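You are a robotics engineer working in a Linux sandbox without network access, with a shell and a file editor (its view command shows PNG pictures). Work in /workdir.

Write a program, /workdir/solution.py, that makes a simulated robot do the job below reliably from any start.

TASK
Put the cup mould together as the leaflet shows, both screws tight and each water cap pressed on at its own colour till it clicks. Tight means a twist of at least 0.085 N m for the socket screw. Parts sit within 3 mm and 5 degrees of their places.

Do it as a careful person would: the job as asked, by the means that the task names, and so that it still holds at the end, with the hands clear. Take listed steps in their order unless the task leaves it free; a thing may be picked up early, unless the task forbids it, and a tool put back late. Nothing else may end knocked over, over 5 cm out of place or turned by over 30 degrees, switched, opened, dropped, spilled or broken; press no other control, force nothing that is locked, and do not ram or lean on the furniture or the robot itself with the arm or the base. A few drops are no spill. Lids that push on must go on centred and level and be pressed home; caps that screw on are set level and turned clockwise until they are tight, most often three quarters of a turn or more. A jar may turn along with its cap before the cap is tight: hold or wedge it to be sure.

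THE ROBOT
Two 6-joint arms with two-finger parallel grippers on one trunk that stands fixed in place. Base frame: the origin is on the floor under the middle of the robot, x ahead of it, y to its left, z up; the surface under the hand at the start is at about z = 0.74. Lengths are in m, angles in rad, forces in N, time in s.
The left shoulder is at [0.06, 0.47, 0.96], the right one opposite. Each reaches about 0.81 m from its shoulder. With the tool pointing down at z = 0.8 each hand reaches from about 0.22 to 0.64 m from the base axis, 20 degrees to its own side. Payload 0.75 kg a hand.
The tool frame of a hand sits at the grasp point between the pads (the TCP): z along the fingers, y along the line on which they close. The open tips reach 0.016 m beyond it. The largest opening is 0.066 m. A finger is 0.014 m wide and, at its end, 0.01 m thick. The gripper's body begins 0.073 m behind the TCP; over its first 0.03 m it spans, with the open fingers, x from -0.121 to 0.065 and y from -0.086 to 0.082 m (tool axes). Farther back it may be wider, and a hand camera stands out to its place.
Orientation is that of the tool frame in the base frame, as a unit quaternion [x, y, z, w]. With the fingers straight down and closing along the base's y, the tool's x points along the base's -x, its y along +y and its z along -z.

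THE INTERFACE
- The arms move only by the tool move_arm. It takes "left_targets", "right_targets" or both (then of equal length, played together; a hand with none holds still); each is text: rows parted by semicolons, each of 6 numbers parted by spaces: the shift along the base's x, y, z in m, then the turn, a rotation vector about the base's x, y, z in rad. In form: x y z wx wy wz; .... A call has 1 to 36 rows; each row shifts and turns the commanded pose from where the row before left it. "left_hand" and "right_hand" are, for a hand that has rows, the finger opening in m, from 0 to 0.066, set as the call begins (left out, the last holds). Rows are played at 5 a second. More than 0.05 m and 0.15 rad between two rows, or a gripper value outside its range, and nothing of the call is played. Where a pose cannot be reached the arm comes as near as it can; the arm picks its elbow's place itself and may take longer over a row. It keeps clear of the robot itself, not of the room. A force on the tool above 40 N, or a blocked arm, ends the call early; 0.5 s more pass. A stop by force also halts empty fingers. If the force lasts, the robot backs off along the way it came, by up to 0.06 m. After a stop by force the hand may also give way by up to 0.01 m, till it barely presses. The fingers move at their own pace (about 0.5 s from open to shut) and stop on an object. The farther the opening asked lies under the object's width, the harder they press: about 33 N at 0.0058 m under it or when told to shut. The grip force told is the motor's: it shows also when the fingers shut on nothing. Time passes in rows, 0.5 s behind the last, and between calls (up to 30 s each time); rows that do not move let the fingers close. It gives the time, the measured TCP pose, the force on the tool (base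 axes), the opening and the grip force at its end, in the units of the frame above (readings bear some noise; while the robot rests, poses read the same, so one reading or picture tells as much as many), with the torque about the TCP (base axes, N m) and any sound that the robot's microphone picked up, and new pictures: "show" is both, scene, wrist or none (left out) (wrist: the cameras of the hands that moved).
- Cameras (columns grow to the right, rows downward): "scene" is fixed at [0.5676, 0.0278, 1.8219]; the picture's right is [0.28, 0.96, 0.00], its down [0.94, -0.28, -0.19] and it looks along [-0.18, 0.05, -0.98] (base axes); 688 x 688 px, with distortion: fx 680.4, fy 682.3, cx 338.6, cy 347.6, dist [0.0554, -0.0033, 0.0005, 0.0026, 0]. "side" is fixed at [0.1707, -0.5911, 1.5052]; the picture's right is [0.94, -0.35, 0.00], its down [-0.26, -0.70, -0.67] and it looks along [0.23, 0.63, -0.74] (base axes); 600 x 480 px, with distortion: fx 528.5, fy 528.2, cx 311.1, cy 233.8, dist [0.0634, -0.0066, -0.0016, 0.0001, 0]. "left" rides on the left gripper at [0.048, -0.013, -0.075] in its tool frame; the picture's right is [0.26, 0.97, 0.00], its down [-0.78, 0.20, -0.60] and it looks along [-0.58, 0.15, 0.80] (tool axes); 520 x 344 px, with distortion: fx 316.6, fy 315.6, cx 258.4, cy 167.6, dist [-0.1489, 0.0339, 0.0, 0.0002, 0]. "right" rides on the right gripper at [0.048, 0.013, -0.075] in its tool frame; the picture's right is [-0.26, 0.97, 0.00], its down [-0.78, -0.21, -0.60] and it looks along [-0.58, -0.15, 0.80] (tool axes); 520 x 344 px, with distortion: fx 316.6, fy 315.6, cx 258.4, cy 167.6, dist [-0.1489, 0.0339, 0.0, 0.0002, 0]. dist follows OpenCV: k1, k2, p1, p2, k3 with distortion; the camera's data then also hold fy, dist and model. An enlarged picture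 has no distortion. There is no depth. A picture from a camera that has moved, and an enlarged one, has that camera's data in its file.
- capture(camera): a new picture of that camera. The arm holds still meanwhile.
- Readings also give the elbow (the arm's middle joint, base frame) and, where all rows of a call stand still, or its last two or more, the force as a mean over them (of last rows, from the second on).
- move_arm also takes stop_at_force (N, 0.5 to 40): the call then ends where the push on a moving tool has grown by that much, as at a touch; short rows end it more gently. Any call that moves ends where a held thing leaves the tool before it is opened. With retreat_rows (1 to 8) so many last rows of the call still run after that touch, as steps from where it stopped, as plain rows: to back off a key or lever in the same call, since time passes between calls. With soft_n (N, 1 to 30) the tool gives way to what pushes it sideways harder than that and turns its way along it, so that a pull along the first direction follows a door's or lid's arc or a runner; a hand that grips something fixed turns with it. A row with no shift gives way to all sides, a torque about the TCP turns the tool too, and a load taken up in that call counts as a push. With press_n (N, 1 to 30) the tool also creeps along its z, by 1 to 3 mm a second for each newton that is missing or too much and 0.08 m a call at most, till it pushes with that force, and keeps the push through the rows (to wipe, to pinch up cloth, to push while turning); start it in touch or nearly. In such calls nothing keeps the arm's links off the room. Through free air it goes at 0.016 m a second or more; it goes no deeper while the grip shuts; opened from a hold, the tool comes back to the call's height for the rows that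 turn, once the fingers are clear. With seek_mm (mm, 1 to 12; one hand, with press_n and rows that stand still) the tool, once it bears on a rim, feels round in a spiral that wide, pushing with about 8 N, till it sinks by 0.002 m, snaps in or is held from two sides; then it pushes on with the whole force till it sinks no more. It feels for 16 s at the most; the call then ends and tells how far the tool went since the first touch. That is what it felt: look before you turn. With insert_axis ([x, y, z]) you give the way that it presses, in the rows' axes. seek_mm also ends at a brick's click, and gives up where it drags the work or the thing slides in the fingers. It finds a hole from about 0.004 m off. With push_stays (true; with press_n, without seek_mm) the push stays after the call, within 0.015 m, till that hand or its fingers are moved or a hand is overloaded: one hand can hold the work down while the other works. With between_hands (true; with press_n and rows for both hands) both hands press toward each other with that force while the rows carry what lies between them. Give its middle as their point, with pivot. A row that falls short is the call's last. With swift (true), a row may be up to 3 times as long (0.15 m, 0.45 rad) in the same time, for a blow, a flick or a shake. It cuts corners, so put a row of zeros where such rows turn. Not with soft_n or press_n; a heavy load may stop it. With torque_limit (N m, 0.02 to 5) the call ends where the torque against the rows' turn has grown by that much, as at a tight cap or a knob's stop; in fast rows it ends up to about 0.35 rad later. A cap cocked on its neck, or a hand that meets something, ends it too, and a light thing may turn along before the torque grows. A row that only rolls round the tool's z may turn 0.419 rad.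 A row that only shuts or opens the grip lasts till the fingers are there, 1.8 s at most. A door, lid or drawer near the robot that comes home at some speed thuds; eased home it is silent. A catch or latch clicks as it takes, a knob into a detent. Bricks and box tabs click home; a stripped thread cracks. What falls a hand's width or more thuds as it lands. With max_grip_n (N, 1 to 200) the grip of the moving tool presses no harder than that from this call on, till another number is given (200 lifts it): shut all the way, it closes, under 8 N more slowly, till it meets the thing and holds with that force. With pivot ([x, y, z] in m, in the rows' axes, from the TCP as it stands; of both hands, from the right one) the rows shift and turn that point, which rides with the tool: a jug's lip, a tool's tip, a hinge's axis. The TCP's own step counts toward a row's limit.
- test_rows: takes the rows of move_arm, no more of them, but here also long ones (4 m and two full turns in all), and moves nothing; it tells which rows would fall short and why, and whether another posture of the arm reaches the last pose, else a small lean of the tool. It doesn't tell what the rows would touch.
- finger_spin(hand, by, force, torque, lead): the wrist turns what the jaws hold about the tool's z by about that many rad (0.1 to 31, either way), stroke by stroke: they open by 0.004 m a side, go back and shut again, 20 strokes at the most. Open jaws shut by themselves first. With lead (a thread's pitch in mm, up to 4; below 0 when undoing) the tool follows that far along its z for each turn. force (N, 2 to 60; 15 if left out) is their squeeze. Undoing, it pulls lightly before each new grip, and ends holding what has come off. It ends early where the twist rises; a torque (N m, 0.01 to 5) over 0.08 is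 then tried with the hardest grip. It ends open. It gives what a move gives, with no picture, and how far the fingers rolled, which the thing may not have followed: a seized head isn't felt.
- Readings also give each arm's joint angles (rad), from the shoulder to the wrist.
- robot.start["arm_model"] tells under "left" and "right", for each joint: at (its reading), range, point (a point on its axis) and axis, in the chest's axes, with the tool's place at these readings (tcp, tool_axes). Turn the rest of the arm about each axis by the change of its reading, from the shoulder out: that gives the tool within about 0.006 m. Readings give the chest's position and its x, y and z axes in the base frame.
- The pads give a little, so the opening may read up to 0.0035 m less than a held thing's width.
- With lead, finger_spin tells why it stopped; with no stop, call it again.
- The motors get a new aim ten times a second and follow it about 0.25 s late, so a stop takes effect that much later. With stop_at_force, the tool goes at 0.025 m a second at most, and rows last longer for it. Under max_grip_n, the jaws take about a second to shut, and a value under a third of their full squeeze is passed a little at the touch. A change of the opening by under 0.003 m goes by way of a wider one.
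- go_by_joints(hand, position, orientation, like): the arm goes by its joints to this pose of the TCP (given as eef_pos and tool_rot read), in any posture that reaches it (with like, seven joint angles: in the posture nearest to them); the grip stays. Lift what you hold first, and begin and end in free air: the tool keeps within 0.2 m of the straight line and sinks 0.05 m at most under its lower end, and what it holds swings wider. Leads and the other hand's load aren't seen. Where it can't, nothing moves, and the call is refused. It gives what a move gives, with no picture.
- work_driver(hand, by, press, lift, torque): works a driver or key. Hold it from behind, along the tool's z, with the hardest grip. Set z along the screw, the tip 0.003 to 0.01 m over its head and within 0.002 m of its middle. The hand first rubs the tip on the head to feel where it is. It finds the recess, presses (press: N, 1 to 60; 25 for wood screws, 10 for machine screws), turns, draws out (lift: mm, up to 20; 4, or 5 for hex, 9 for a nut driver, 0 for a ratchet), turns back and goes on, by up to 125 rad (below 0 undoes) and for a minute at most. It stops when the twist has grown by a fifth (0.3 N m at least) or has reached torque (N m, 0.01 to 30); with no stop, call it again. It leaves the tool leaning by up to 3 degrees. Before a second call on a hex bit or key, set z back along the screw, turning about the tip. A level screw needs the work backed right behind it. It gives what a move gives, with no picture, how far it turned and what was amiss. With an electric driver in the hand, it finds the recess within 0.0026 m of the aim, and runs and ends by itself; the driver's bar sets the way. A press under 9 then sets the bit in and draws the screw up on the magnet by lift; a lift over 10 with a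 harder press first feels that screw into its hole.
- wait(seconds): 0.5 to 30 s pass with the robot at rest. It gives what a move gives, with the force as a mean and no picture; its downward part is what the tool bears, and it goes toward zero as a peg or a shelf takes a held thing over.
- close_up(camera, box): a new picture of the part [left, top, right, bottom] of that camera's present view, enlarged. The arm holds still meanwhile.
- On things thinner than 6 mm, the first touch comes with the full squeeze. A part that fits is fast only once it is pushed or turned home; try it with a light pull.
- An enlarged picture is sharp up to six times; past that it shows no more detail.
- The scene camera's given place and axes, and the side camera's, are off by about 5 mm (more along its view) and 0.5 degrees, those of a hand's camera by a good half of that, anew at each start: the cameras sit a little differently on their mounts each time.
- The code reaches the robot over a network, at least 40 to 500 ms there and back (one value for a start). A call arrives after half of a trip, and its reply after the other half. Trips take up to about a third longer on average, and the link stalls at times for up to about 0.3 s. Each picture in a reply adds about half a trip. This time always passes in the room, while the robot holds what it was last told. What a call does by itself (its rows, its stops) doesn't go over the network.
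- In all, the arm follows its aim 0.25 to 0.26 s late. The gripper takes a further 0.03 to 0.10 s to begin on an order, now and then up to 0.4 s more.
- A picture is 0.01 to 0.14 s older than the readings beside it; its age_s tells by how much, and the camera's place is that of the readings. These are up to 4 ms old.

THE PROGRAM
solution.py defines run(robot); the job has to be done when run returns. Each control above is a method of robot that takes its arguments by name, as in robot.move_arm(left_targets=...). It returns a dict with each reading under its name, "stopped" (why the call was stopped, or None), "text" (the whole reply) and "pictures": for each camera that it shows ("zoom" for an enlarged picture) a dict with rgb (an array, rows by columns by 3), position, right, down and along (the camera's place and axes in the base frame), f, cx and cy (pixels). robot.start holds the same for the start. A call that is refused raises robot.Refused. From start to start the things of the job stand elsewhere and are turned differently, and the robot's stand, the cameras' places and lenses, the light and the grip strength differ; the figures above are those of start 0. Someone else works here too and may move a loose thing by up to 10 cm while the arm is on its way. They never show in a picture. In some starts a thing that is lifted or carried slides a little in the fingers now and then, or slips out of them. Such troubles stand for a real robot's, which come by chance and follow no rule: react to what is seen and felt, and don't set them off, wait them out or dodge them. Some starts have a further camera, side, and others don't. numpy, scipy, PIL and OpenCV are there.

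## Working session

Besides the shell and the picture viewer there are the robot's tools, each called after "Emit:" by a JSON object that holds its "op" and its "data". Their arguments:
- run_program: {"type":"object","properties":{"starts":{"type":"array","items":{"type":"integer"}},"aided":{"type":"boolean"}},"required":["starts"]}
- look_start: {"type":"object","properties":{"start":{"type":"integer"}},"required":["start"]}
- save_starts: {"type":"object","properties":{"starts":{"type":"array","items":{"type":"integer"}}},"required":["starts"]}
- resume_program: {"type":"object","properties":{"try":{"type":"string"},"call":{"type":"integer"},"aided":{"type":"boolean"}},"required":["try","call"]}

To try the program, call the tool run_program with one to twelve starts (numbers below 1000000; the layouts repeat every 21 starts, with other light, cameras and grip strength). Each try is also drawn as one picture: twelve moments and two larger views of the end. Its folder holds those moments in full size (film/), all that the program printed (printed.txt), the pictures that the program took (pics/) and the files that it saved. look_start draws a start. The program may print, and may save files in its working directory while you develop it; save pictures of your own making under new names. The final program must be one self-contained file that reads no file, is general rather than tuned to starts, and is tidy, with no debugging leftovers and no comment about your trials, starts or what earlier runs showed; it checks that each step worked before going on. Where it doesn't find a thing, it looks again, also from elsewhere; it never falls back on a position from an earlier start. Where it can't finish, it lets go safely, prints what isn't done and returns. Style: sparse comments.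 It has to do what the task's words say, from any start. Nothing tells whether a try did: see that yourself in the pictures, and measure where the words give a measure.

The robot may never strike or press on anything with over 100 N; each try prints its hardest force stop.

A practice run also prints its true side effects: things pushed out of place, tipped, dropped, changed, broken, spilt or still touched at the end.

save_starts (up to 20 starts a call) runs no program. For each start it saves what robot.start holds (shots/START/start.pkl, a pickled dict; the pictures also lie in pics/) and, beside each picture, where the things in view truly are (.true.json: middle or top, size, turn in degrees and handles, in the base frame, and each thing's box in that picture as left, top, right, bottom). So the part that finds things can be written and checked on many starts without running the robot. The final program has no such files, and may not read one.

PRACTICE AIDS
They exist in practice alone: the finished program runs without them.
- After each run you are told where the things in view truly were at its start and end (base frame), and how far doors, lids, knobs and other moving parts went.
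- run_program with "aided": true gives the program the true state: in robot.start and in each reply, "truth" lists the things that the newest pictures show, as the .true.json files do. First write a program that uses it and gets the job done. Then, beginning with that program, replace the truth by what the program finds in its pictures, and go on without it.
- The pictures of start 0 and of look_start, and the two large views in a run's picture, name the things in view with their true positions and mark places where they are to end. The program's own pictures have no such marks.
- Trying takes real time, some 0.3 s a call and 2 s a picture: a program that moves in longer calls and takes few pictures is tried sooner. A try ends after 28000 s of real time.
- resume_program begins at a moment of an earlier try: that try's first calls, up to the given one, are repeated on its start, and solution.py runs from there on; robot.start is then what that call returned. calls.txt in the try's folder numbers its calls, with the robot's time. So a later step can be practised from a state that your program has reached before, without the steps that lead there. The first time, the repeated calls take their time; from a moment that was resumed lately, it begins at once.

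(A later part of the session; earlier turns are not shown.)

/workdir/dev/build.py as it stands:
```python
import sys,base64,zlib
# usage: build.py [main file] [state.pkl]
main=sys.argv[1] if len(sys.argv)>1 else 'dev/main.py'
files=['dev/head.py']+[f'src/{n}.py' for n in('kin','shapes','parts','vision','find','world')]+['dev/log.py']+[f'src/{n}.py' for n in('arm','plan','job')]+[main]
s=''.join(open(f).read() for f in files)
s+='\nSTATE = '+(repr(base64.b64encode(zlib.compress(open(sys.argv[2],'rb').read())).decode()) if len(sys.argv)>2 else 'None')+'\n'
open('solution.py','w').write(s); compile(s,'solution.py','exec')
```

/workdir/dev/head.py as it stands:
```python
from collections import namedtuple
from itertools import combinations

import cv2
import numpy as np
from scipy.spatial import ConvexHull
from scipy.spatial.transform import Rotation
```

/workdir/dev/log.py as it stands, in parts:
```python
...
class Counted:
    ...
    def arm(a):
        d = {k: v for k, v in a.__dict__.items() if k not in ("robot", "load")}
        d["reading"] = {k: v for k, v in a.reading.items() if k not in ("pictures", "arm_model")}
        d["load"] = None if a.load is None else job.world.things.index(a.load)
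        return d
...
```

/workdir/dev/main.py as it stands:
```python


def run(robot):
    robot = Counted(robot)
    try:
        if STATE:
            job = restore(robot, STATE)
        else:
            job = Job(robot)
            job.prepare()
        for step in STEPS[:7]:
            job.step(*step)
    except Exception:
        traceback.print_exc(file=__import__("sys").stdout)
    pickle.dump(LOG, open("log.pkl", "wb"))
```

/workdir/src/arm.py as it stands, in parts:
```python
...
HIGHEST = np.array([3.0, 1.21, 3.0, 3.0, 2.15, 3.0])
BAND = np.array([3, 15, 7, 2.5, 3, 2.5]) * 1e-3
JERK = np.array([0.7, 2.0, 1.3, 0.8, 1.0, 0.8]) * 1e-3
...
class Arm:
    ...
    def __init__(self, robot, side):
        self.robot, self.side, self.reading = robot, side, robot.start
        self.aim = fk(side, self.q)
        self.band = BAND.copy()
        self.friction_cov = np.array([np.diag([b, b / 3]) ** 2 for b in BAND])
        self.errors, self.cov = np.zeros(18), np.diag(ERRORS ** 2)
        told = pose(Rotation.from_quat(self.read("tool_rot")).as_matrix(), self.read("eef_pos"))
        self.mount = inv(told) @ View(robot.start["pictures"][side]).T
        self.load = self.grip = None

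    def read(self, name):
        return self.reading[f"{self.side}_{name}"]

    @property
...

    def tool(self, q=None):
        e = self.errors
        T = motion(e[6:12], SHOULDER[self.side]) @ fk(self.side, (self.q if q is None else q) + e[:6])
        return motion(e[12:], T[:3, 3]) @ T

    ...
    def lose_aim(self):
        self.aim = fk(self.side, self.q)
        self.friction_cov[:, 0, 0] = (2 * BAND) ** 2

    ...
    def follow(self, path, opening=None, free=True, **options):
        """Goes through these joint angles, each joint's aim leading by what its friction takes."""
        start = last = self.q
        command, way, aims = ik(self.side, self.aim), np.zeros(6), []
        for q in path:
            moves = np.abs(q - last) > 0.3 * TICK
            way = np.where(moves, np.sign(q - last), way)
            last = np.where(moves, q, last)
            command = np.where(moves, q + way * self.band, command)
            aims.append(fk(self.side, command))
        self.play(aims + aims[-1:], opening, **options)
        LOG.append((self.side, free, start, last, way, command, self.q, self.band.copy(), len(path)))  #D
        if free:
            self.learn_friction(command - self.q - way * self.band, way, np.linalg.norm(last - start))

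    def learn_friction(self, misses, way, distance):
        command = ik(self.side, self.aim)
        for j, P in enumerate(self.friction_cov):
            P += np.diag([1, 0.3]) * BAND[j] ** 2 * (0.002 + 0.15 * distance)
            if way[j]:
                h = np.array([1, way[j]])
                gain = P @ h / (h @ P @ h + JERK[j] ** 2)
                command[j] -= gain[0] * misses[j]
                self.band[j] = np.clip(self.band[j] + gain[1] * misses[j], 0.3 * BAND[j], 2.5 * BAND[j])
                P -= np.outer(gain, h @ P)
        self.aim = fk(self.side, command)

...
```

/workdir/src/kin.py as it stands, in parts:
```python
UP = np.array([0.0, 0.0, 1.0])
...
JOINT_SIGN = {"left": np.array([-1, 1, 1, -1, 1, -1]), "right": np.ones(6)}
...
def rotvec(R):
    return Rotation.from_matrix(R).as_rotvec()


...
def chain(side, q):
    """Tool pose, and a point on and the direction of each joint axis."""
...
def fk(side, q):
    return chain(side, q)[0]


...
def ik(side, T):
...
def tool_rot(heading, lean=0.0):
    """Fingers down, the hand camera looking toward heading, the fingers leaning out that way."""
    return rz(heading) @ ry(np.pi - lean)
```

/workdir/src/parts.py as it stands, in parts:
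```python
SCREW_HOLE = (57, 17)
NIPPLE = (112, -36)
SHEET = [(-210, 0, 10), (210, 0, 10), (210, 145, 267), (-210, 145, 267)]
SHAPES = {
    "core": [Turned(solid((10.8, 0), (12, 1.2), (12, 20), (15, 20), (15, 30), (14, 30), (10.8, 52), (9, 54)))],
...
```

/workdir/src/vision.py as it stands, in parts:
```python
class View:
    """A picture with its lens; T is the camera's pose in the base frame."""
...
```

```bash
cd /workdir; cat dev/geo.py dev/p1.py dev/l3.py dev/l4.py; cat runs/010_start3/printed.txt; ls runs/010_start3
```

```text
import pickle,sys
exec(''.join(open(f).read() for f in ('dev/head.py','src/kin.py','src/shapes.py','src/parts.py','src/vision.py','src/find.py','src/world.py','dev/log.py','src/arm.py','src/plan.py')))
np.set_printoptions(precision=4,suppress=True,linewidth=160)
def fitgen(view,solids,T,basis,others=(),reaches=(12,8,5,3,2,2,2)):
    for reach in reaches:
        E=outline(view,solids,T,others,3); uv,n=pixels_and_normals(view,E,T); d,w=nearest_edges(view,uv,n,reach)
        def mv(x): return pose(rot(x[3:])@T[:3,:3],T[:3,3]+x[:3])
        J=np.stack([((pixels_and_normals(view,E,mv(np.eye(6)[b]*1e-5))[0]-uv)*n).sum(1)/1e-5 for b in basis],1)
        x=np.zeros(len(basis))
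        for it in range(5):
            ww=w/(1+((d-J@x)/(reach/4))**2); x=np.linalg.lstsq(J*np.sqrt(ww)[:,None],d*np.sqrt(ww),rcond=None)[0]
        X=np.zeros(6); X[list(basis)]=x; T=mv(X)
    return T
def coarse(view,solids,T,R=60,others=()):
    E=outline(view,solids,T,others,4); uv,n=pixels_and_normals(view,E,T)
    gx=cv2.Sobel(view.img,-1,1,0)/8; gy=cv2.Sobel(view.img,-1,0,1)/8
    S=np.zeros((2*R+1,2*R+1)); maps={}
    for (u,v),m in zip(uv.round().astype(int),n):
        b=int(round(np.arctan2(m[1],m[0])/np.pi*8))%8
        if b not in maps:
            c,s=np.cos(b*np.pi/8),np.sin(b*np.pi/8); r=np.maximum(np.linalg.norm(gx*c+gy*s,axis=2)-np.linalg.norm(gx*s-gy*c,axis=2),0)
            maps[b]=np.pad(cv2.GaussianBlur(r/(r+6),(0,0),1.5),R)
        S+=maps[b][v:v+2*R+1,u:u+2*R+1]
    j,i=np.unravel_index(S.argmax(),S.shape)
    return np.array([i-R,j-R])
def shift_plane(view,T,duv):
    p=T[:3,3]; J=np.stack([(view.project(p+e*1e-4)-view.project(p))/1e-4 for e in np.eye(3)[:2]],1)
    return pose(T[:3,:3],p+np.r_[np.linalg.solve(J,duv),0])
def draw(view,items,scale=1,crop=None,others=()):
    im=cv2.resize(view.rgb,None,fx=scale,fy=scale,interpolation=cv2.INTER_CUBIC)
    for k,(solids,T) in enumerate(items):
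        E=outline(view,solids,T,[b for j,b in enumerate(items) if j!=k]+list(others),4/scale); uv=pixels_and_normals(view,E,T)[0]
        for u,v in (uv+.5)*scale-.5: cv2.circle(im,(int(u*16),int(v*16)),12,(0,255,0),-1,cv2.LINE_AA,4)
    if crop is not None:
        (u,v),h=crop; u,v=int(u*scale),int(v*scale); im=np.pad(im,((h,h),(h,h),(0,0)))[v:v+2*h,u:u+2*h]
    return im
NAME={'copper core':'core','brass stripper ring':'ring','guide pillar':'pillar','steel cavity insert':'insert','socket screw':'screw','sprue bush':'bush','wide locating ring':'collar','blue water cap':'blue cap','blue stripper plate':'stripper','thick cavity plate':'cavity','black runner plate':'runner'}
def dimfit(build,p0,obs,prior=1.0,reaches=(10,8,6,5,4,3,3,2,2),verbose=True):
    """obs: list of [view,T,sigma6,others]"""
    names=list(p0); x=np.array([p0[k] for k in names],float); x0=x.copy(); T0=[o[1].copy() for o in obs]
    acc=[np.zeros(6) for o in obs]
    for reach in reaches:
        rows=[];res=[];ws=[]
        for k,o in enumerate(obs):
            view,T,sig=o[:3]; others=o[3] if len(o)>3 else []
            own=apply(inv(T),view.T[:3,3]); S=build(**dict(zip(names,x)))
            steps=[3*np.linalg.norm(own-(s.lo+s.hi)/2)/view.f[0] for s in S]
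            def allc(x): return np.vstack([c for s,st in zip(build(**dict(zip(names,x))),steps) for c in s.curves(own,st)])
            E=allc(x); X=apply(T,E[:,:3]); seen=view.within(view.project(X))&~hidden(X,view.T[:3,3],[(S,T),*others])
            E=E[seen]; uv,n=pixels_and_normals(view,E,T); d,w=nearest_edges(view,uv,n,reach)
            J=np.zeros((len(E),len(x)+6*len(obs)))
            for i in range(len(x)):
                for eps in (1e-4,-1e-4):
                    xx=x.copy(); xx[i]+=eps; E2=allc(xx)
                    if len(E2)==len(seen): break
                J[:,i]=((pixels_and_normals(view,E2[seen],T)[0]-uv)*n).sum(1)/eps
            for b in range(6):
                e=np.eye(6)[b]*1e-6
                J[:,len(x)+6*k+b]=((pixels_and_normals(view,E,pose(rot(e[3:])@T[:3,:3],T[:3,3]+e[:3]))[0]-uv)*n).sum(1)/1e-6
            rows.append(J);res.append(d);ws.append(w)
        J=np.vstack(rows);d=np.concatenate(res);w=np.concatenate(ws)
        sig=np.r_[np.ones(len(x))*prior,np.concatenate([o[2] for o in obs])]; off=np.r_[x-x0,np.concatenate(acc)]
        u=np.zeros(J.shape[1])
        for it in range(6):
            ww=w/(1+((d-J@u)/(reach/4))**2)
            H=(J*ww[:,None]).T@J+np.diag(1/sig**2); u=np.linalg.solve(H,J.T@(ww*d)-off/sig**2)
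        x=x+u[:len(x)]
        for k,o in enumerate(obs):
            e=u[len(x)+6*k:][:6]; acc[k]+=e; o[1]=pose(rot(e[3:])@o[1][:3,:3],o[1][:3,3]+e[:3])
    sd=np.sqrt(np.diag(np.linalg.inv(H)))
    if verbose: print(' '.join(f'{k}={v:.2f}({s:.2f})' for k,v,s in zip(names,x,sd)),'rms',np.sqrt((ww*(d-J@u)**2).sum()/ww.sum()).round(2))
    return dict(zip(names,x))
SIG=np.array([.02,.02,.006,.01,.01,.05])
def toolT(r,side): return pose(Rotation.from_quat(r[side+'_tool_rot']).as_matrix(),r[side+'_eef_pos'])
import json,glob
def truth(i):
    seen={}
    for f in glob.glob(f'shots/{i%21}/pics/*.true.json'):
        for x in json.load(open(f))['things']: seen[(x['name'],tuple(x['centre']))]=x
    return [(NAME[x['name']],pose(rz(np.radians(x['yaw'])),[*x['centre'][:2],x['foot_top_z'][0]])) for x in seen.values()]
class FakeWorld(World):
    def __init__(s,d): World.__init__(s,None); s.d=d
    def mk(s,p,camera,white=None):
        v=View(p); v.T=s.corrections.get(camera,np.eye(4))@v.T; v.white=table_colour(v) if white is None else white; return v
    def picture(s,camera,box=None,white=None): return s.mk(s.d[camera],camera)
    def mould_view(s,camera,whole,base): return s.mk(s.d['mould'],camera,whole.white)
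    def tiles(s,camera,whole): return [s.mk(t,camera,whole.white) for t in s.d['tiles']]
def true_base(i):
    pl=max((T for k,T in truth(i) if k=='pillar'),key=lambda T:T[1,3]); return pose(rz(-np.pi/2),[pl[0,3]-.137,pl[1,3]-.1,.74])
def compare(w,i):
    D=true_base(i)@inv(w.one('base').T); txt=[]
    for k,T in truth(i):
        c=[np.linalg.norm((D@t.T-T)[:3,3])*1e3 for t in w.things if t.kind==k]
        if not c or min(c)>1.2: txt.append(f'{k}:{min(c+[999]):.1f}')
    return txt
exec(open('dev/geo.py').read())
import time
class R: pass
def mkworld(i):
    w=World(None); B=true_base(i); w.things=[Thing('base',B),Thing('rack',B@RACK_BEHIND),Thing('key',B@pose(p=(.24,.135,0))),Thing('leaflet',B@pose(p=(0,.225,0)))]
    w.things+=[Thing(k,T) for k,T in truth(i)]; return w
STEPS=[("core",(30,0),12),("ring",(30,0),32),("pillar",(72,0),12),("stripper",None,32),("cavity",None,42),("insert",(30,0),42),("runner",None,70),("screw",(57,17),70),("bush",None,70.5),("collar",None,84),("blue cap",(-112,-36),12)]
for i in map(int,sys.argv[1:]):
    r=R(); r.start=pickle.load(open(f'shots/{i}/start.pkl','rb')); arms=[Arm(r,s) for s in('left','right')]; w=mkworld(i); B=w.one('base').T; t0=time.time(); out=[]
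    for kind,xy,z in STEPS:
        for s in ((1,-1) if COUNT[kind]==2 else (1,)):
            G=B@pose(p=np.r_[np.array(xy or (0,0))*s,z]*MM)
            c=[(p,t) for t in w.things if t.kind==kind and not t.placed for a in arms for p in plans(w,a,t,G)[:1]]
            t=[t for t in w.things if t.kind==kind and not t.placed]
            if not t: continue
            t=t[0]
            if c: p,t=min(c,key=lambda c:c[0].cost); out.append(f'{kind}:{p.arm.side[0]}{np.degrees(p.lean):.0f}/{p.take.cost:.0f}/{p.put.cost:.0f}')
            else: out.append(f'{kind}:RELAY')
            t.T=G; t.placed=True
    print(i,B[:2,3].round(2),' '.join(out),round(time.time()-t0),flush=True)
exec(open('dev/geo.py').read())
from scipy.optimize import least_squares
L=pickle.load(open('runs/010_start3/log.pkl','rb'))
class R: pass
r=R(); r.start=pickle.load(open('shots/3/start.pkl','rb'))
def grav(side,q):
    T,P,A=chain(side,q); com=[(P[1]+P[2])/2,(P[2]+P[3])/2,T[:3,3]-.12*T[:3,2]]; m=[.8,.7,1.2]; first=[1,2,5]
    return np.array([sum(mm*np.cross(c-P[j],-UP)@A[j] for c,mm,f in zip(com,m,first) if j<=f) for j in range(6)])*9.81
for side in ('left','right'):
    a=Arm(r,side); a.aim=fk(side,[l for l in L if l[0]==side][0][2]); real=a.aim.copy(); data=[]
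    for s,free,start,last,way,cmd,q,band,n in L:
        if s!=side: continue
        T=fk(side,cmd); real=pose(T[:3,:3]@a.aim[:3,:3].T@real[:3,:3],real[:3,3]+T[:3,3]-a.aim[:3,3]); a.aim=T
        if free: a.learn_friction(cmd-q-way*band,way,np.linalg.norm(last-start)); data.append((real,q,way,n))
    for real,q,way,n in data:
        if n>2: print(side[0],f'{n:2d}',q.round(2),((ik(side,real)-q-way*BAND)*1e3).round(0),(small_motion(real@inv(fk(side,q+way*BAND)),real[:3,3])*1e3).round(0))
    def res(x,use):
        out=[]
        for real,q,way,n in data:
            T=pose(real[:3,:3]@rot(x[3:6]),real[:3,3]+x[:3])
            out.append((ik(side,T)-q-way*(BAND+x[6:12])+('g' in use)*x[12:18]*grav(side,q))*(way!=0))
        return np.array(out)
    for use in('','g'):
        x=least_squares(lambda x:np.r_[res(x,use).ravel(),x*.1],np.zeros(18)).x; print(use,(x*1e3).round(1),(res(x,use).std(0)*1e3).round(1))
exec(open('dev/l3.py').read().split("for side in ('left','right'):")[0])
DATA={}
for side in ('left','right'):
    a=Arm(r,side); a.aim=fk(side,[l for l in L if l[0]==side][0][2]); real=a.aim.copy(); data=[]; print(real)
    for s,free,start,last,way,cmd,q,band,n in L:
        if s!=side: continue
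        T=fk(side,cmd); real=pose(T[:3,:3]@a.aim[:3,:3].T@real[:3,:3],real[:3,3]+T[:3,3]-a.aim[:3,3]); a.aim=T
        if free: a.learn_friction(cmd-q-way*band,way,np.linalg.norm(last-start)); data.append((real,q,way,n,grav(side,q)))
    DATA[side]=data
# older data: unfolded commands
for i in (21,23,26,29,31,33):
    d=pickle.load(open(f'runs/008_start{i}/d.pkl','rb'))
    for side in ('left','right'):
        prev=ik(side,pose(tool_rot((1 if side=='left' else -1)*0.9),[0.2,(1 if side=='left' else -1)*0.66,1.0])); data=[]
        for s,cmd,rr in d['views']:
            if s!=side: continue
            q=np.delete(rr[side+'_joint angles'],2)*JOINT_SIGN[side]; c=ik(side,cmd); data.append((cmd,q,np.sign(c-prev)*(abs(c-prev)>.04),9,grav(side,q))); prev=c
        if len(data)>3: DATA[side+str(i)]=data
keys=list(DATA)
def res(x,use):
    out=[]
    for k,key in enumerate(keys):
        side='left' if 'left' in key else 'right'; y=x[18+9*k:][:9]
        for real,q,way,n,g in DATA[key]:
            T=pose(rot(y[6:9]*('b' in use))@real[:3,:3]@rot(y[3:6]*('t' in use)),real[:3,3]+y[:3])
            out.append((ik(side,T)-q-way*(BAND+x[:6]+('l' in use)*x[12:18]*abs(g))+('g' in use)*x[6:12]*g)*(way!=0))
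    return np.array(out)
for use in('t','b','tg','bg','tgl'):
    x=least_squares(lambda x:np.r_[res(x,use).ravel(),x*.1],np.zeros(18+9*len(keys)),method='lm',max_nfev=600).x; print(use,(x[:18]*1e3).round(1),(res(x,use).std(0)*1e3).round(1))
    if 'g' in use and 'l' not in use: print((x[18:].reshape(-1,9)*1e3).round(0))
[13 15s 49r] missing []
[23 73s 77r]    locate 945 0.81 [  3.4  -2.6  -1.3 -18.8  35.9  38.9] 40.0
[23 73s 78r]    locate 881 0.85 [ 1.1  1.   1.5  2.9 -0.9  3.5] 3.3
[23 73s 78r]    locate 1078 0.8 [ 0.5 -0.8  0.3 -4.  -1.2  4.2] 2.8
[23 73s 78r]    locate 1005 0.76 [ 0.8  0.2  1.6 -2.3  0.3 -3.1] 3.0
[23 73s 78r]    locate 455 0.96 [1.9 1.4 0.9 4.3 0.1 1.9] 2.6
[35 112s 104r]    locate 1068 0.92 [ 2.9 -3.1 -3.   4.6 -6.   0.7] 40.0
[35 112s 104r]    locate 1071 0.93 [-0.   0.4  1.3  5.6 -1.1 -2.6] 3.6
[35 112s 105r]    locate 833 0.88 [ 0.2 -1.6 -0.6 -3.  -0.3  0.5] 2.6
[35 112s 105r]    locate 1113 0.86 [ 0.5  0.3  1.1 -0.  -1.2 -1.1] 2.7
[35 112s 105r]    locate 411 0.7 [ 1.5  0.2 -0.1 -1.1 -0.2 -0.9] 2.2
[35 112s 105r] checkpoint
[35 112s 118r] core right 8.0 Stance(cost=np.float64(0.29324403747066513), yaw=np.float64(0.8789191685683626), opening=0.044) Stance(cost=np.float64(1.9076956354596513), yaw=np.float64(0.8004588938194408), opening=0.044) [ 0.3273 -0.2804  0.74  ] [ 0.4634 -0.0543  0.752 ]
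[37 135s 130r]    locate 881 0.87 [ 0.5 -0.6  0.2 -0.2 -3.8 -2.7] 4.0
[37 135s 130r]    seen core 0.72 [-0.5  0.4 -0. ]
[40 141s 132r]    at grasp 1 [ 0.1 -0.8 -0.4 -2.5  2.3 -0.1]
[41 142s 133r]    gripped 0.0287 32.8 [ 0.1 -0.7 -0.3 -2.2  2.4  1. ]
[42 144s 134r]    lifted 0.0287 [0.6, 0.7, -6.8]
[43 144s 135r]    in hand 0.92 [ 0.16 -0.09 -0.35] [ 0.06 -0.11 -0.  ]
[45 148s 138r]    in hand 0.93 [ 0.07 -0.09 -0.3 ] [ 0.03 -0.01 -0.  ]
[45 148s 138r]    locate 230 0.96 [-0.1  0.2 -0.3 -0.4 -3.5 -1. ] 3.5
[47 150s 140r]    in hand 0.9 [ 0.02 -0.06 -0.29] [ 0.07  0.09 -0.  ]
[47 150s 140r]    locate 228 0.96 [ 0.1  0.1  0.1 -0.  -1.2  0.3] 1.6
[47 150s 140r]    hover [-1.83 -0.45 19.91  0.18  0.63  0.07]
[50 153s 142r]    in hand 0.88 [ 0.06 -0.08 -0.28] [ 0.05  0.03 -0.  ]
[50 153s 142r]    locate 238 0.96 [-0.4  0.   0.  -0.8  0.7  0.6] 1.6
[50 153s 142r]    hover [ 1.66  0.57 25.3   0.41  0.1  -0.44]
[53 156s 144r]    in hand 0.91 [ 0.06 -0.09 -0.28] [ 0.04  0.03 -0.  ]
[53 156s 145r]    locate 236 0.96 [ 0.3  0.4  0.8  1.4 -1.1 -1.1] 1.5
[53 156s 145r]    hover [ 0.91  0.07 23.35  0.21  0.11  0.17]
[55 158s 146r]    in hand 0.9 [-0.31  0.09 -0.36] [ 0.27  0.55 -0.  ]
[55 158s 146r]    locate 239 0.96 [-0.2 -0.4 -1.  -1.8  1.2  0.2] 1.4
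[55 158s 146r]    hover [-1.22  0.1  21.93  0.39  0.92  0.46]
[57 161s 148r]    ready [ 0.44 -0.51 22.12  0.28  0.52  0.11]
[58 163s 149r]    pushed [-0.09  0.14 15.78  0.19  0.12  0.14] [3.9, 4.7, -1.7] 
[59 164s 150r]    down [-1.17  0.32  0.58  0.14 -0.04  0.2 ] [1.9, 1.8, 1.4] 
[62 168s 152r]    locate 316 0.94 [ 0.2 -0.4 -0.3 -1.1 -0.6 -1.3] 2.6
[62 168s 152r]    placed 0.93 [ 0.3  0.1 -0.2 -2.   1.3 -0. ]
[62 168s 152r] checkpoint
[62 168s 156r] core right 22.0 Stance(cost=np.float64(0.9258904786148455), yaw=np.float64(1.4932808307005705), opening=0.044) Stance(cost=np.float64(2.148374693671292), yaw=np.float64(1.1292310664243015), opening=0.044) [ 0.3093 -0.3508  0.74  ] [0.4634 0.0057 0.752 ]
[64 178s 161r]    locate 974 0.82 [-0.1 -0.1  0.3  1.7  0.4 -2.6] 4.2
[64 178s 161r]    seen core 0.72 [-0.  -0.2 -0. ]
[67 183s 163r]    at grasp 1 [-0.1  1.4  0.1  6.2  5.7  5.7]
[68 184s 163r]    gripped 0.029 32.8 [0.7 1.6 0.1 3.9 4.3 5.1]
[69 186s 164r]    lifted 0.029 [-0.1, 0.9, -7.0]
[70 186s 165r]    in hand 0.94 [ 0.63 -0.29 -0.3 ] [-0.34  0.12  0.  ]
[72 192s 170r]    in hand 0.91 [ 0.56 -0.29 -0.34] [-0.33  0.19  0.  ]
[72 192s 170r]    locate 186 0.97 [-0.3  0.3 -0.1 -0.4 -1.5 -1.4] 3.1
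[74 194s 172r]    in hand 0.94 [ 0.54 -0.3  -0.37] [-0.34  0.24  0.  ]
[74 194s 172r]    locate 188 0.99 [ 0.2 -0.7 -0.2  0.6 -0.8 -1.1] 2.1
[74 194s 172r]    hover [-1.98 -2.27 25.24  0.06  0.33 -0.38]
[77 197s 175r]    in hand 0.91 [ 0.5  -0.32 -0.36] [-0.37  0.28  0.  ]
[77 197s 175r]    locate 191 0.97 [ 0.1  0.1 -0.1  1.4 -0.4 -1.5] 1.7
[77 197s 175r]    hover [-1.08 -0.88 21.45 -0.06 -0.28  0.69]
[80 200s 178r]    in hand 0.94 [ 0.54 -0.3  -0.35] [-0.34  0.22  0.  ]
[80 200s 179r]    locate 182 0.99 [ 0.4  0.4  0.6  0.5 -1.2 -0.3] 1.7
[80 200s 179r]    hover [ 1.22  0.01 25.01  0.14 -0.5   1.15]
[83 203s 181r]    in hand 0.94 [ 0.5  -0.3  -0.35] [-0.35  0.26  0.  ]
[83 203s 181r]    locate 190 0.97 [-0.8  0.5  0.5  0.2 -1.   1.9] 1.6
[83 203s 181r]    hover [-0.56  0.2  22.84  0.22 -0.17  1.13]
[85 206s 183r]    ready [-0.68 -0.21 22.08  0.24 -0.    0.9 ]
[86 208s 184r]    pushed [ 1.03 -0.41 15.96 -0.19 -0.27  0.06] [-0.5, -0.7, 1.6] 
[87 210s 186r]    down [ 0.1   0.75  2.11  0.18 -0.09 -0.08] [-4.8, -6.5, -0.8] 
[88 211s 187r]    down [ 1.07 -0.31  0.07 -0.47 -0.03  0.5 ] [-8.2, -8.3, 3.8] 
[91 215s 189r]    locate 265 0.96 [ 0.3  0.1 -0.1  1.6 -0.6 -1.6] 2.8
[91 215s 189r]    placed 0.9 [ 0.5  0.3 -0.2 -3.5  1.4  0. ]
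[91 215s 189r] checkpoint
[91 215s 209r] ring right 8.0 Stance(cost=np.float64(2.215656336400905), yaw=np.float64(1.0807612602770118), opening=0.052) Stance(cost=np.float64(1.9276582842597672), yaw=np.float64(0.8004588938194408), opening=0.052) [ 0.5081 -0.1909  0.74  ] [ 0.4634 -0.0543  0.772 ]
[93 239s 220r]    locate 774 0.82 [ 0.2  0.  -0.3 -1.7  1.6 -0.9] 3.6
[93 239s 220r]    seen ring 0.82 [-0.   0.2 -0. ]
[98 246s 224r]    at grasp 3 [-0.1  0.4  0.3  6.9 -6.7 -6.6]
[99 248s 225r]    gripped 0.0357 33.1 [  0.5   0.7   0.8   3.1 -11.1  -2.6]
[100 249s 226r]    lifted 0.0357 [1.3, 0.0, -4.3]
[101 249s 227r]    in hand 0.95 [ 0.04 -0.14 -0.51] [0.3 0.4 0. ]
[103 254s 231r]    in hand 0.88 [-0.01 -0.15 -0.45] [0.24 0.43 0.  ]
[103 254s 231r]    locate 351 0.94 [-0.2  0.1 -0.4 -0.7 -2.3  0.8] 2.9
[105 256s 234r]    in hand 0.69 [ 0.03 -0.13 -0.38] [0.34 0.19 0.  ]
[105 256s 234r]    locate 352 0.93 [ 0.3 -0.1  0.3  0.7 -1.8 -0.4] 2.0
[105 256s 234r]    hover [-1.35 -1.59 14.28 -0.54  0.03  0.11]
[108 259s 237r]    in hand 0.62 [-0.03 -0.16 -0.31] [0.15 0.31 0.  ]
[108 259s 237r]    locate 343 0.96 [ 0.   0.5  0.3  0.3 -0.  -0.2] 1.7
[108 259s 237r]    hover [-1.51 -0.54 10.24 -0.19 -0.16 -0.02]
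[111 262s 240r]    in hand 0.6 [ 0.06 -0.15 -0.37] [ 0.16 -0.52  0.  ]
[111 262s 240r]    locate 353 0.95 [ 0.3 -0.   0.1 -1.3  2.9 -1.8] 1.6
[111 262s 240r]    hover [-1.67  0.04  9.33  0.09 -0.86 -0.16]
[114 265s 243r]    in hand 0.61 [ 0.14 -0.15 -0.29] [ 0.15 -0.96  0.  ]
[114 265s 244r]    locate 342 0.95 [-0.2 -0.4  0.  -2.4  2.9 -0.8] 1.9
[114 265s 244r]    hover [-1.62 -0.05 11.96  0.06 -0.44  0.12]
[116 268s 246r]    ready [ 0.25  0.18 12.93  0.13 -0.68  0.05]
[117 270s 247r]    pushed [-0.01 -0.68  4.96 -0.37 -0.23 -0.05] [-6.7, -6.8, 1.4] 
[118 272s 249r]    down [ 1.24  0.26  0.31 -0.12 -0.51  0.03] [-2.2, -1.7, 2.7] 
[121 276s 252r]    locate 467 0.88 [-0.5  0.2 -0.5  0.7 -5.   2.5] 2.6
[121 276s 252r]    placed 0.91 [ 0.8  0.7 -0.5 -0.5  1.2  0. ]
[121 276s 252r] checkpoint
Traceback (most recent call last):
  File "solution.py", line 1420, in run
    job.step(*step)
    ~~~~~~~~^^^^^^^
  File "solution.py", line 1396, in step
    raise Trouble(f"no way to reach the {kind}")
<run_path>.Trouble: no way to reach the ring
calls.txt
film
film.png
log.pkl
pics
printed.txt
solution.py
state121.pkl
state35.pkl
state62.pkl
state91.pkl
```

View /workdir/runs/010_start3/film.png

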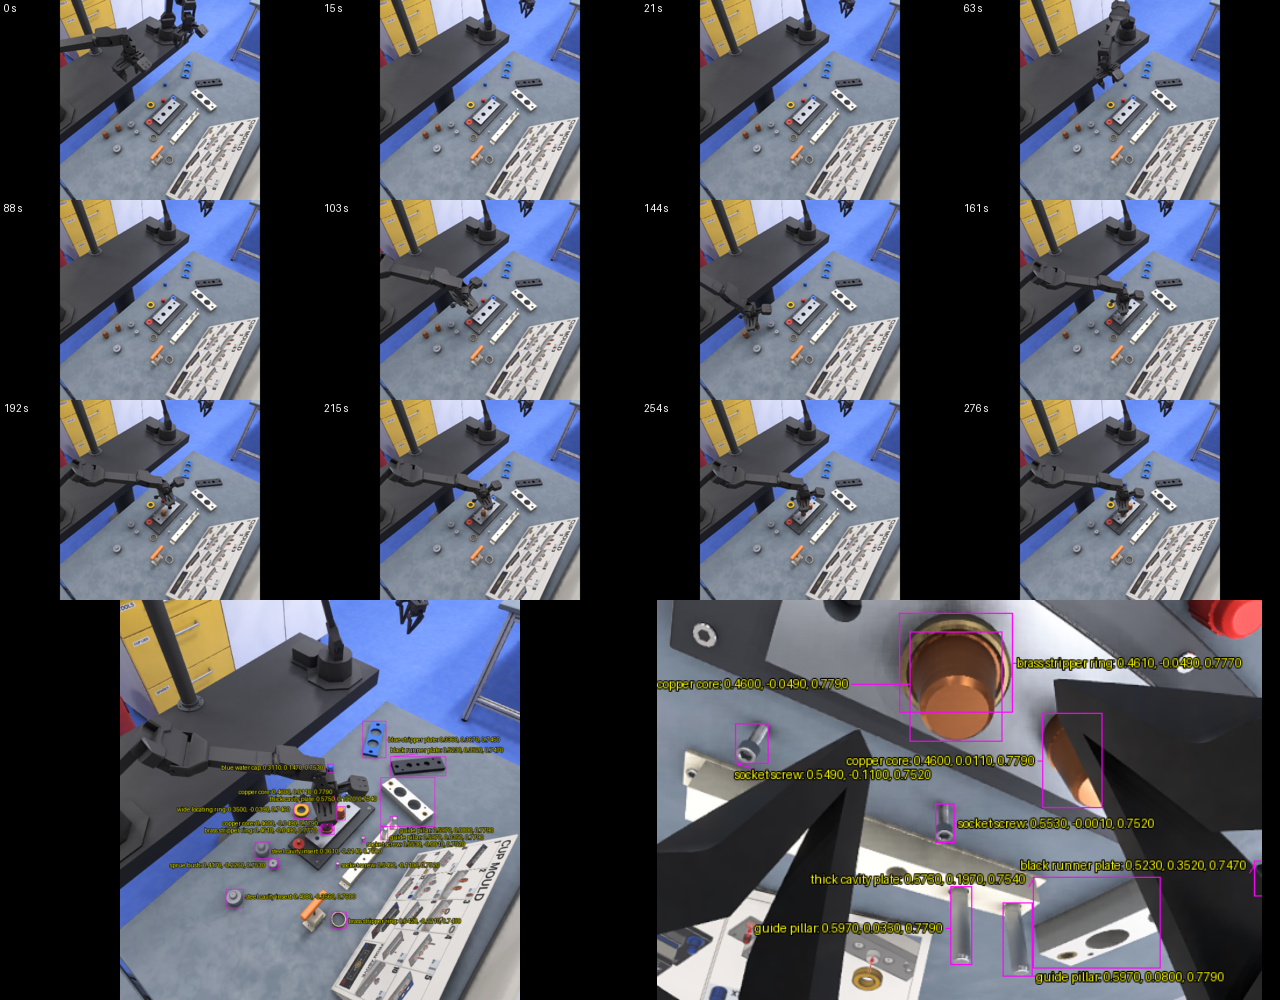

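```bash
cd /workdir; ls my | head -80; ls runs/010_start3/film; cat dev/p3.py dev/k5.py; nproc
```

```text
fix.png
hand.pkl
leaf.pkl
leaf.png
obs.pkl
pnp9.pkl
pnp9b.pkl
r.png
sc0.png
sc12.png
sc18.png
sc6.png
w21.pkl
w23.pkl
w26.pkl
w29.pkl
w31.pkl
w33.pkl
z.png
00_0s.png
01_15s.png
02_21s.png
03_63s.png
04_88s.png
05_103s.png
06_144s.png
07_161s.png
08_192s.png
09_215s.png
10_254s.png
11_276s.png
exec(open('dev/geo.py').read())
L={};ims=[]
for i in range(20):
    d=pickle.load(open(f'shots/{i}/start.pkl','rb')); v=View(d['pictures']['scene']); B=true_base(i)
    bodies=[(SHAPES['base'],B),(SHAPES['rack'],B@RACK_BEHIND)]+[(SHAPES[k],T) for k,T in truth(i)]
    E=scene_outline(v,bodies,[],4); G=grid((X,.03,.002),(Y,.03,.002)); sc=shift_scores(v,E,np.eye(4),G,2)
    D,sh,_=align(v,bodies,[],B[:3,3],[.01]*5+[.02],(4,3,2,2),np.r_[G[sc.argmax()],0,0,0]); v.T=inv(D)@v.T; v.white=table_colour(v)
    lf=find_leaflet(v,B)
    uv,x,y=plan_view(v,.02,.002); warm,red=tint(v,uv); m=((red>.25)&(red>.72*warm)&v.within(uv)).astype(np.float32)
    P=np.stack(np.meshgrid(x,y),-1); m[np.linalg.norm(P-apply(B,[.112,-.036,0])[:2],axis=2)<.024]=0; m=cv2.GaussianBlur(m,(0,0),3); j,k=np.unravel_index(m.argmax(),m.shape)
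    L[i]=(lf,pose(p=(x[k],y[j],.74))); print(i,round(sh,2),(inv(B)@lf)[:2,3],np.degrees(yaw_of(inv(B)@lf)).round(),L[i][1][:2,3],m.max().round(2))
    if i in (14,2,17,16,7,12): ims.append(draw(v,bodies+[(SHAPES['leaflet'],lf)],2,(v.project(apply(B,[.05,.14,0])),220)))
pickle.dump(L,open('my/leaf.pkl','wb'))
cv2.imwrite('my/z.png',np.vstack([np.hstack(ims[i:i+3]) for i in(0,3)])[...,::-1])
exec(open('dev/geo.py').read())
ims=[]
for i,side in ((0,'left'),(3,'left'),(7,'left'),(0,'right'),(4,'right'),(9,'left')):
    r=pickle.load(open(f'shots/{i}/start.pkl','rb')); v=View(r['pictures']['scene']); T=toolT(r,side)
    x,y=np.meshgrid(np.arange(-130,100,.5),np.arange(-110,110,.5)); P=np.stack([x,y,x*0-100],-1)*1e-3
    uv=v.project(apply(T,P)).astype(np.float32); im=cv2.remap(v.rgb,uv[...,0],uv[...,1],cv2.INTER_CUBIC); im=(255*(im/255.)**.6).astype(np.uint8)
    for k in range(-120,100,40): cv2.line(im,(2*(k+130),0),(2*(k+130),519),(255,255,0) if k else (255,0,0),1); cv2.putText(im,str(k),(2*(k+130)-10,432),0,.35,(255,255,255))
    for k in range(-80,100,40): cv2.line(im,(0,2*(k+110)),(599,2*(k+110)),(255,255,0) if k else (255,0,0),1); cv2.putText(im,str(k),(2,2*(k+110)-2),0,.35,(255,255,255))
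    ims.append(im)
cv2.imwrite('my/z.png',np.vstack([np.hstack(ims[i:i+3]) for i in(0,3)])[...,::-1])
2
```

```bash
cd /workdir; cat > dev/s1.py <<'E'
exec(open('dev/geo.py').read())
def grav(side,q):
    T,P,A=chain(side,q); com=[(P[1]+P[2])/2,(P[2]+P[3])/2,T[:3,3]-.12*T[:3,2]]; m=[.8,.7,1.2]; first=[1,2,5]
    return np.array([sum(mm*np.cross(c-P[j],-UP)@A[j] for c,mm,f in zip(com,m,first) if j<=f) for j in range(6)])*9.81
C=np.array([0,2.1,1.9,18.8,7.7,0])*1e-3
for i in range(0,20,2):
    r=pickle.load(open(f'shots/{i}/start.pkl','rb'))
    for side in('left','right'):
        q=np.delete(r[side+'_joint angles'],2)*JOINT_SIGN[side]; g=grav(side,q); T=fk(side,q); U=fk(side,q-C*g)
        print(i,side,q.round(3),T[:3,3],(rotvec(T[:3,:3]@tool_rot(0).T)*1e3).round(0),(rotvec(U[:3,:3]@tool_rot(0).T)*1e3).round(0),((U-T)[:3,3]*1e3).round(1),g.round(2))
E
python3 dev/s1.py; time python3 dev/l4.py
```

```text
0 left [-0.7    0.117  1.682 -0.     1.36  -0.696] [0.3529 0.2233 0.9835] [11. 13. -4.] [-3. -4. -4.] [ 1.4 -1.2  7.7] [ 0.    6.55  4.43 -0.   -0.02  0.  ]
0 right [1.077 0.419 0.99  0.002 1.749 1.072] [ 0.2821 -0.0566  1.0585] [-13.  10.   5.] [10. -3.  5.] [-0.3 -0.5 10.9] [ 0.    8.47  4.49 -0.   -0.02 -0.  ]
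2 left [-1.058  0.298  1.157 -0.     1.702 -1.054] [0.2758 0.0867 1.0643] [13.  8. -4.] [-8. -5. -4.] [-0.2  0.4  9.7] [ 0.    7.79  4.52  0.   -0.01 -0.  ]
2 right [0.716 0.161 1.559 0.    1.44  0.712] [ 0.3617 -0.2075  1.0023] [-12.  14.   4.] [ 3. -3.  4.] [1.  0.9 8.3] [ 0.    6.91  4.49 -0.   -0.02  0.  ]
4 left [-0.764  0.36   1.415  0.002  1.382 -0.761] [0.3867 0.1575 0.9593] [12. 10. -3.] [-5. -9. -3.] [ 1.5 -1.4 10.2] [ 0.    8.09  4.45 -0.   -0.01  0.  ]
4 right [0.721 0.187 1.581 0.    1.389 0.717] [ 0.3645 -0.2024  0.9852] [-10.  12.   4.] [ 5. -6.  4.] [1.3 1.1 8.5] [ 0.    7.04  4.46  0.   -0.01 -0.  ]
6 left [-0.733  0.232  1.501 -0.     1.426 -0.73 ] [0.3718 0.1893 0.9902] [12. 13. -3.] [-4. -5. -3.] [ 1.1 -1.   9. ] [ 0.    7.35  4.49  0.   -0.02 -0.  ]
6 right [0.915 0.316 1.271 0.    1.569 0.911] [ 0.3325 -0.1158  1.0221] [-11.   9.   4.] [ 9. -7.  4.] [ 0.4  0.5 10. ] [ 0.    7.93  4.55  0.   -0.01 -0.  ]
8 left [-0.695  0.068  1.513 -0.     1.576 -0.691] [0.3493 0.2288 1.0525] [10. 12. -4.] [-4. -5. -4.] [ 0.3 -0.3  7.6] [ 0.    6.35  4.55  0.   -0.01 -0.  ]
8 right [0.894 0.218 1.333 0.    1.607 0.89 ] [ 0.3229 -0.1428  1.0463] [-13.  10.   4.] [ 6. -5.  4.] [0.1 0.2 9. ] [ 0.    7.32  4.55  0.   -0.02 -0.  ]
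10 left [-1.068  0.356  1.107 -0.     1.695 -1.065] [0.2794 0.071  1.053 ] [14.  8. -3.] [-8. -4. -3.] [-0.1  0.3 10.3] [ 0.    8.14  4.52 -0.   -0.02  0.  ]
10 right [0.684 0.023 1.58  0.    1.555 0.681] [ 0.3413 -0.2406  1.0492] [-10.  13.   3.] [ 3. -4.  3.] [0.4 0.4 7.2] [ 0.    6.04  4.54  0.   -0.02 -0.  ]
12 left [-0.906  0.286  1.302 -0.002  1.571 -0.902] [0.33   0.1248 1.0262] [12. 12. -4.] [-7. -3. -4.] [ 0.3 -0.4  9.7] [ 0.    7.74  4.54  0.   -0.02  0.  ]
12 right [0.895 0.225 1.459 0.    1.473 0.89 ] [ 0.3227 -0.1423  1.0056] [-12.  10.   5.] [ 7. -5.  5.] [0.7 0.9 9. ] [ 0.    7.34  4.52 -0.   -0.01  0.  ]
14 left [-0.909  0.3    1.25  -0.     1.609 -0.904] [0.3316 0.1213 1.0356] [14. 11. -5.] [-6. -5. -5.] [ 0.2 -0.2  9.8] [ 0.    7.83  4.54  0.   -0.02 -0.  ]
14 right [0.599 0.141 1.438 0.    1.58  0.595] [ 0.3884 -0.2458  1.0465] [-10.  14.   4.] [ 3. -4.  4.] [0.3 0.2 8.3] [ 0.    6.83  4.55 -0.   -0.02  0.  ]
16 left [-0.726  0.194  1.41  -0.002  1.553 -0.723] [0.3686 0.1955 1.0333] [ 9. 13. -3.] [-7. -5. -3.] [ 0.4 -0.4  8.8] [ 0.    7.17  4.54  0.   -0.01  0.  ]
16 right [0.909 0.291 1.293 0.    1.574 0.904] [ 0.3303 -0.123   1.0267] [-13.  10.   5.] [ 7. -5.  5.] [0.3 0.4 9.8] [ 0.    7.78  4.55  0.   -0.02 -0.  ]
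18 left [-0.45  -0.045  1.634 -0.     1.567 -0.449] [0.3689 0.3208 1.0572] [ 6. 13. -1.] [-3. -5. -1.] [ 0.5 -0.2  6.6] [ 0.    5.59  4.55 -0.   -0.01  0.  ]
18 right [0.995 0.698 0.853 0.    1.611 0.99 ] [ 0.3509 -0.0219  0.9578] [-17.  11.   5.] [ 7. -5.  5.] [ 0.8  1.3 13.7] [ 0.    9.92  4.54 -0.   -0.02  0.  ]
[[-0.9999  0.0031 -0.0137  0.3597]
 [ 0.0029  1.      0.0092  0.2119]
 [ 0.0138  0.0091 -0.9999  1.047 ]
 [ 0.      0.      0.      1.    ]]
[[-0.9999 -0.0073 -0.0107  0.328 ]
 [-0.0072  0.9999 -0.0087 -0.13  ]
 [ 0.0107 -0.0086 -0.9999  1.0582]
 [ 0.      0.      0.      1.    ]]
t [-2.8 -6.7 -0.6 -2.5  2.2 -1.1  0.   0.   0.   0.   0.   0.   0.   0.   0.   0.   0.   0. ] [2.8 7.9 6.  4.5 5.1 4.4]
b [-3.2 -6.   1.4 -2.8  1.6 -1.1  0.   0.   0.   0.   0.   0.   0.   0.   0.   0.   0.   0. ] [2.8 9.5 7.5 6.8 8.9 6.3]
tg [-1.9 -2.5 -0.5 -0.3  0.3  0.7  0.   2.1  1.9 18.8  7.7  0.   0.   0.   0.   0.   0.   0. ] [2.6 4.  5.1 3.  4.1 3.6]
[[  0.  -0.   7.  11. -16.   2.   0.   0.   0.]
 [ -1.  -1.   9. -16. -12.   3.   0.   0.   0.]
 [  0.  -1.   7.  11. -10.   0.   0.   0.   0.]
 [ -2.  -2.   5. -19.  -4.   0.   0.   0.   0.]
 [ -1.  -2.   9.  21. -17.  -3.   0.   0.   0.]
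 [ -0.   1.   3.  -8. -10.  -1.   0.   0.   0.]
 [  0.  -1.   4.   6. -14.   2.   0.   0.   0.]
 [  0.   0.   6.  14.  -7.   2.   0.   0.   0.]
 [ -0.   1.   8. -18. -11.  -5.   0.   0.   0.]
 [ -1.  -1.   8.  19. -13.   1.   0.   0.   0.]
 [  1.   2.   6.  -7. -17.   1.   0.   0.   0.]
 [  0.  -2.   7.  12. -15.   1.   0.   0.   0.]
 [  1.   1.   9. -15. -14.  -2.   0.   0.   0.]]
bg [ -3.1  -2.4   1.8  -1.1   0.5  -0.9   0.    1.8   2.1 -23.9 -15.2   0.    0.    0.    0.    0.    0.    0. ] [2.8 6.3 7.3 5.4 8.6 5.7]
[[ -1.   0.   4.   0.   0.   0.  -7.  -1.  -9.]
 [ -2.  -2.   8.   0.   0.   0.  10.  13.   2.]
 [  1.  -1.   7.   0.   0.   0. -14.  -1.  -2.]
 [ -2.  -2.   3.   0.   0.   0.  11.  13.   6.]
 [  0.  -2.   7.   0.   0.   0. -16.   3.  -6.]
 [ -0.   1.   3.   0.   0.   0.  12.  -2.   2.]
 [  1.  -2.   5.   0.   0.   0. -11. -12.  -2.]
 [  0.   0.   6.   0.   0.   0. -16.   5.  -2.]
 [ -1.   1.   7.   0.   0.   0.  18.   6.   6.]
 [ -1.  -1.   7.   0.   0.   0. -18.   7.  -6.]
 [  2.   2.   6.   0.   0.   0.  13. -11.   0.]
 [  1.  -1.   6.   0.   0.   0. -16.  -2.  -2.]
 [  1.   1.   8.   0.   0.   0.  16.   1.   6.]]
tgl [ -2.  -12.3   3.   -1.   -0.5   0.6   0.    2.2   1.9   7.5   6.6   0.    0.    1.3  -0.8  18.    5.9   0. ] [2.5 3.3 5.1 3.  4.  3.6]
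real	0m44.270s
user	0m43.317s
sys	0m1.088s
```

```bash
cd /workdir; python3 - <<'E'
import re
s=open('src/arm.py').read()
s=s.replace("BAND = np.array([3, 15, 7, 2.5, 3, 2.5]) * 1e-3","BAND = np.array([1.8, 12.5, 6.5, 2.2, 2.8, 3.0]) * 1e-3\nGIVE = np.array([0, 2.1, 1.9, 14, 7.7, 0]) * 1e-3")
s=s.replace("""        self.aim = fk(side, self.q)
        self.band = BAND.copy()
        self.friction_cov = np.array([np.diag([b, b / 3]) ** 2 for b in BAND])
""","""        self.load = self.grip = None
        self.aim = fk(side, self.q + 0.7 * self.sag(self.q))
        self.band = BAND.copy()
        self.friction_cov = np.array([np.diag([0.004, b / 5]) ** 2 for b in BAND])
""")
s=s.replace("""View(robot.start["pictures"][side]).T
        self.load = self.grip = None
""","""View(robot.start["pictures"][side]).T
""")
s=s.replace('''    def tool(self, q=None):''','''    def sag(self, q):
        """How far each joint's aim must lead to bear the weight of the arm and its load."""
        T, points, axes = chain(self.side, q)
        masses = ((0.8, points[1:3].mean(0), 1), (0.7, points[2:4].mean(0), 2), (1.2, T[:3, 3] - 0.12 * T[:3, 2], 5),
                  (MASS.get(self.load.kind, 0) if self.load else 0, T[:3, 3], 5))
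        return GIVE * sum(9.81 * m * (np.cross(at - points, UP) * axes).sum(1) * (np.arange(6) <= last)
                          for m, at, last in masses)

    def tool(self, q=None):''')
s=s.replace("""        self.aim = fk(self.side, self.q)
        self.friction_cov[:, 0, 0] = (2 * BAND) ** 2""","""        self.aim = fk(self.side, self.q + self.sag(self.q))
        self.friction_cov[:, 0, 0] = (2 * BAND + 0.005) ** 2""")
s=s.replace("""        command, way, aims = ik(self.side, self.aim), np.zeros(6), []
""","""        command, way, aims = ik(self.side, self.aim) - self.sag(start), np.zeros(6), []
""")
s=s.replace("aims.append(fk(self.side, command))","aims.append(fk(self.side, command + self.sag(last)))")
s=s.replace("P += np.diag([1, 0.3]) * BAND[j] ** 2 * (0.002 + 0.15 * distance)","P += np.diag([0.003, 0.05 * BAND[j]]) ** 2 * (0.01 + min(distance, 1.5))")
s=s.replace("0.3 * BAND[j], 2.5 * BAND[j]","0.5 * BAND[j], 1.7 * BAND[j]")
open('src/arm.py','w').write(s)
s=open('src/parts.py').read()
s=s.replace('NIPPLE = (112, -36)\n','NIPPLE = (112, -36)\nMASS = {"stripper": 0.15, "cavity": 0.4, "runner": 0.25}\n')
open('src/parts.py','w').write(s)
E
sed -i 's/Thing(.leaflet.,B@pose(p=(0,.225,0)))/Thing("leaflet",pickle.load(open("my\/leaf.pkl","rb"))[i][0] if i not in (4,11,13) else B@pose(p=(0,.27,0)))/' dev/p1.py
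(python3 dev/p1.py 2 11 18 > my/p1a.txt &) ; python3 dev/p1.py 6 8 15; cat my/p1a.txt
```

```text
6 [0.46 0.08] core:r29/0/2 core:r36/1/4 ring:r29/3/2 ring:r36/5/4 pillar:l15/0/0 pillar:l22/0/0 stripper:l0/3/2 cavity:l8/1/0 insert:l8/0/3 insert:l8/0/3 runner:l8/3/1 screw:l15/1/2 screw:l36/2/2 bush:l8/0/3 collar:l29/2/1 blue cap:l0/1/0 51
8 [0.51 0.03] core:r22/0/3 core:r36/1/4 ring:r22/2/3 ring:RELAY pillar:l36/0/1 pillar:l36/1/0 stripper:l29/4/3 cavity:l29/1/1 insert:l29/0/4 insert:r36/1/5 runner:l29/3/1 screw:r29/2/2 screw:RELAY bush:l22/0/3 collar:r36/2/1 blue cap:l0/0/0 34
15 [ 0.46 -0.02] core:r8/0/2 core:r22/0/2 ring:r8/2/2 ring:r15/2/3 pillar:l36/0/1 pillar:l36/0/0 stripper:l29/3/3 cavity:l29/1/0 insert:r8/0/3 insert:r22/1/4 runner:RELAY screw:r8/1/1 screw:RELAY bush:r36/4/4 collar:r15/2/1 blue cap:l0/1/0 63
2 [ 0.41 -0.07] core:r0/0/2 core:r8/0/2 ring:r0/2/2 ring:r29/2/2 pillar:r29/0/0 pillar:l29/0/0 stripper:l29/3/3 cavity:l29/1/0 insert:r0/0/3 insert:r0/0/3 runner:l29/2/0 screw:r0/0/1 screw:r8/0/2 bush:r0/0/3 collar:r0/1/1 blue cap:l0/0/0 59
11 [0.46 0.08] core:l22/0/2 core:r36/0/4 ring:r29/3/2 ring:r36/3/4 pillar:l15/0/0 pillar:l22/0/0 stripper:l0/2/2 cavity:l8/0/0 insert:l8/0/3 insert:r43/0/5 runner:l8/2/1 screw:r29/1/2 screw:RELAY bush:l8/0/3 collar:r43/2/1 blue cap:l0/0/0 49
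```

```bash
cd /workdir; sed -i 's/STEPS\[:7\]/STEPS/' dev/main.py; python3 dev/build.py
```

```text
(no output)
```

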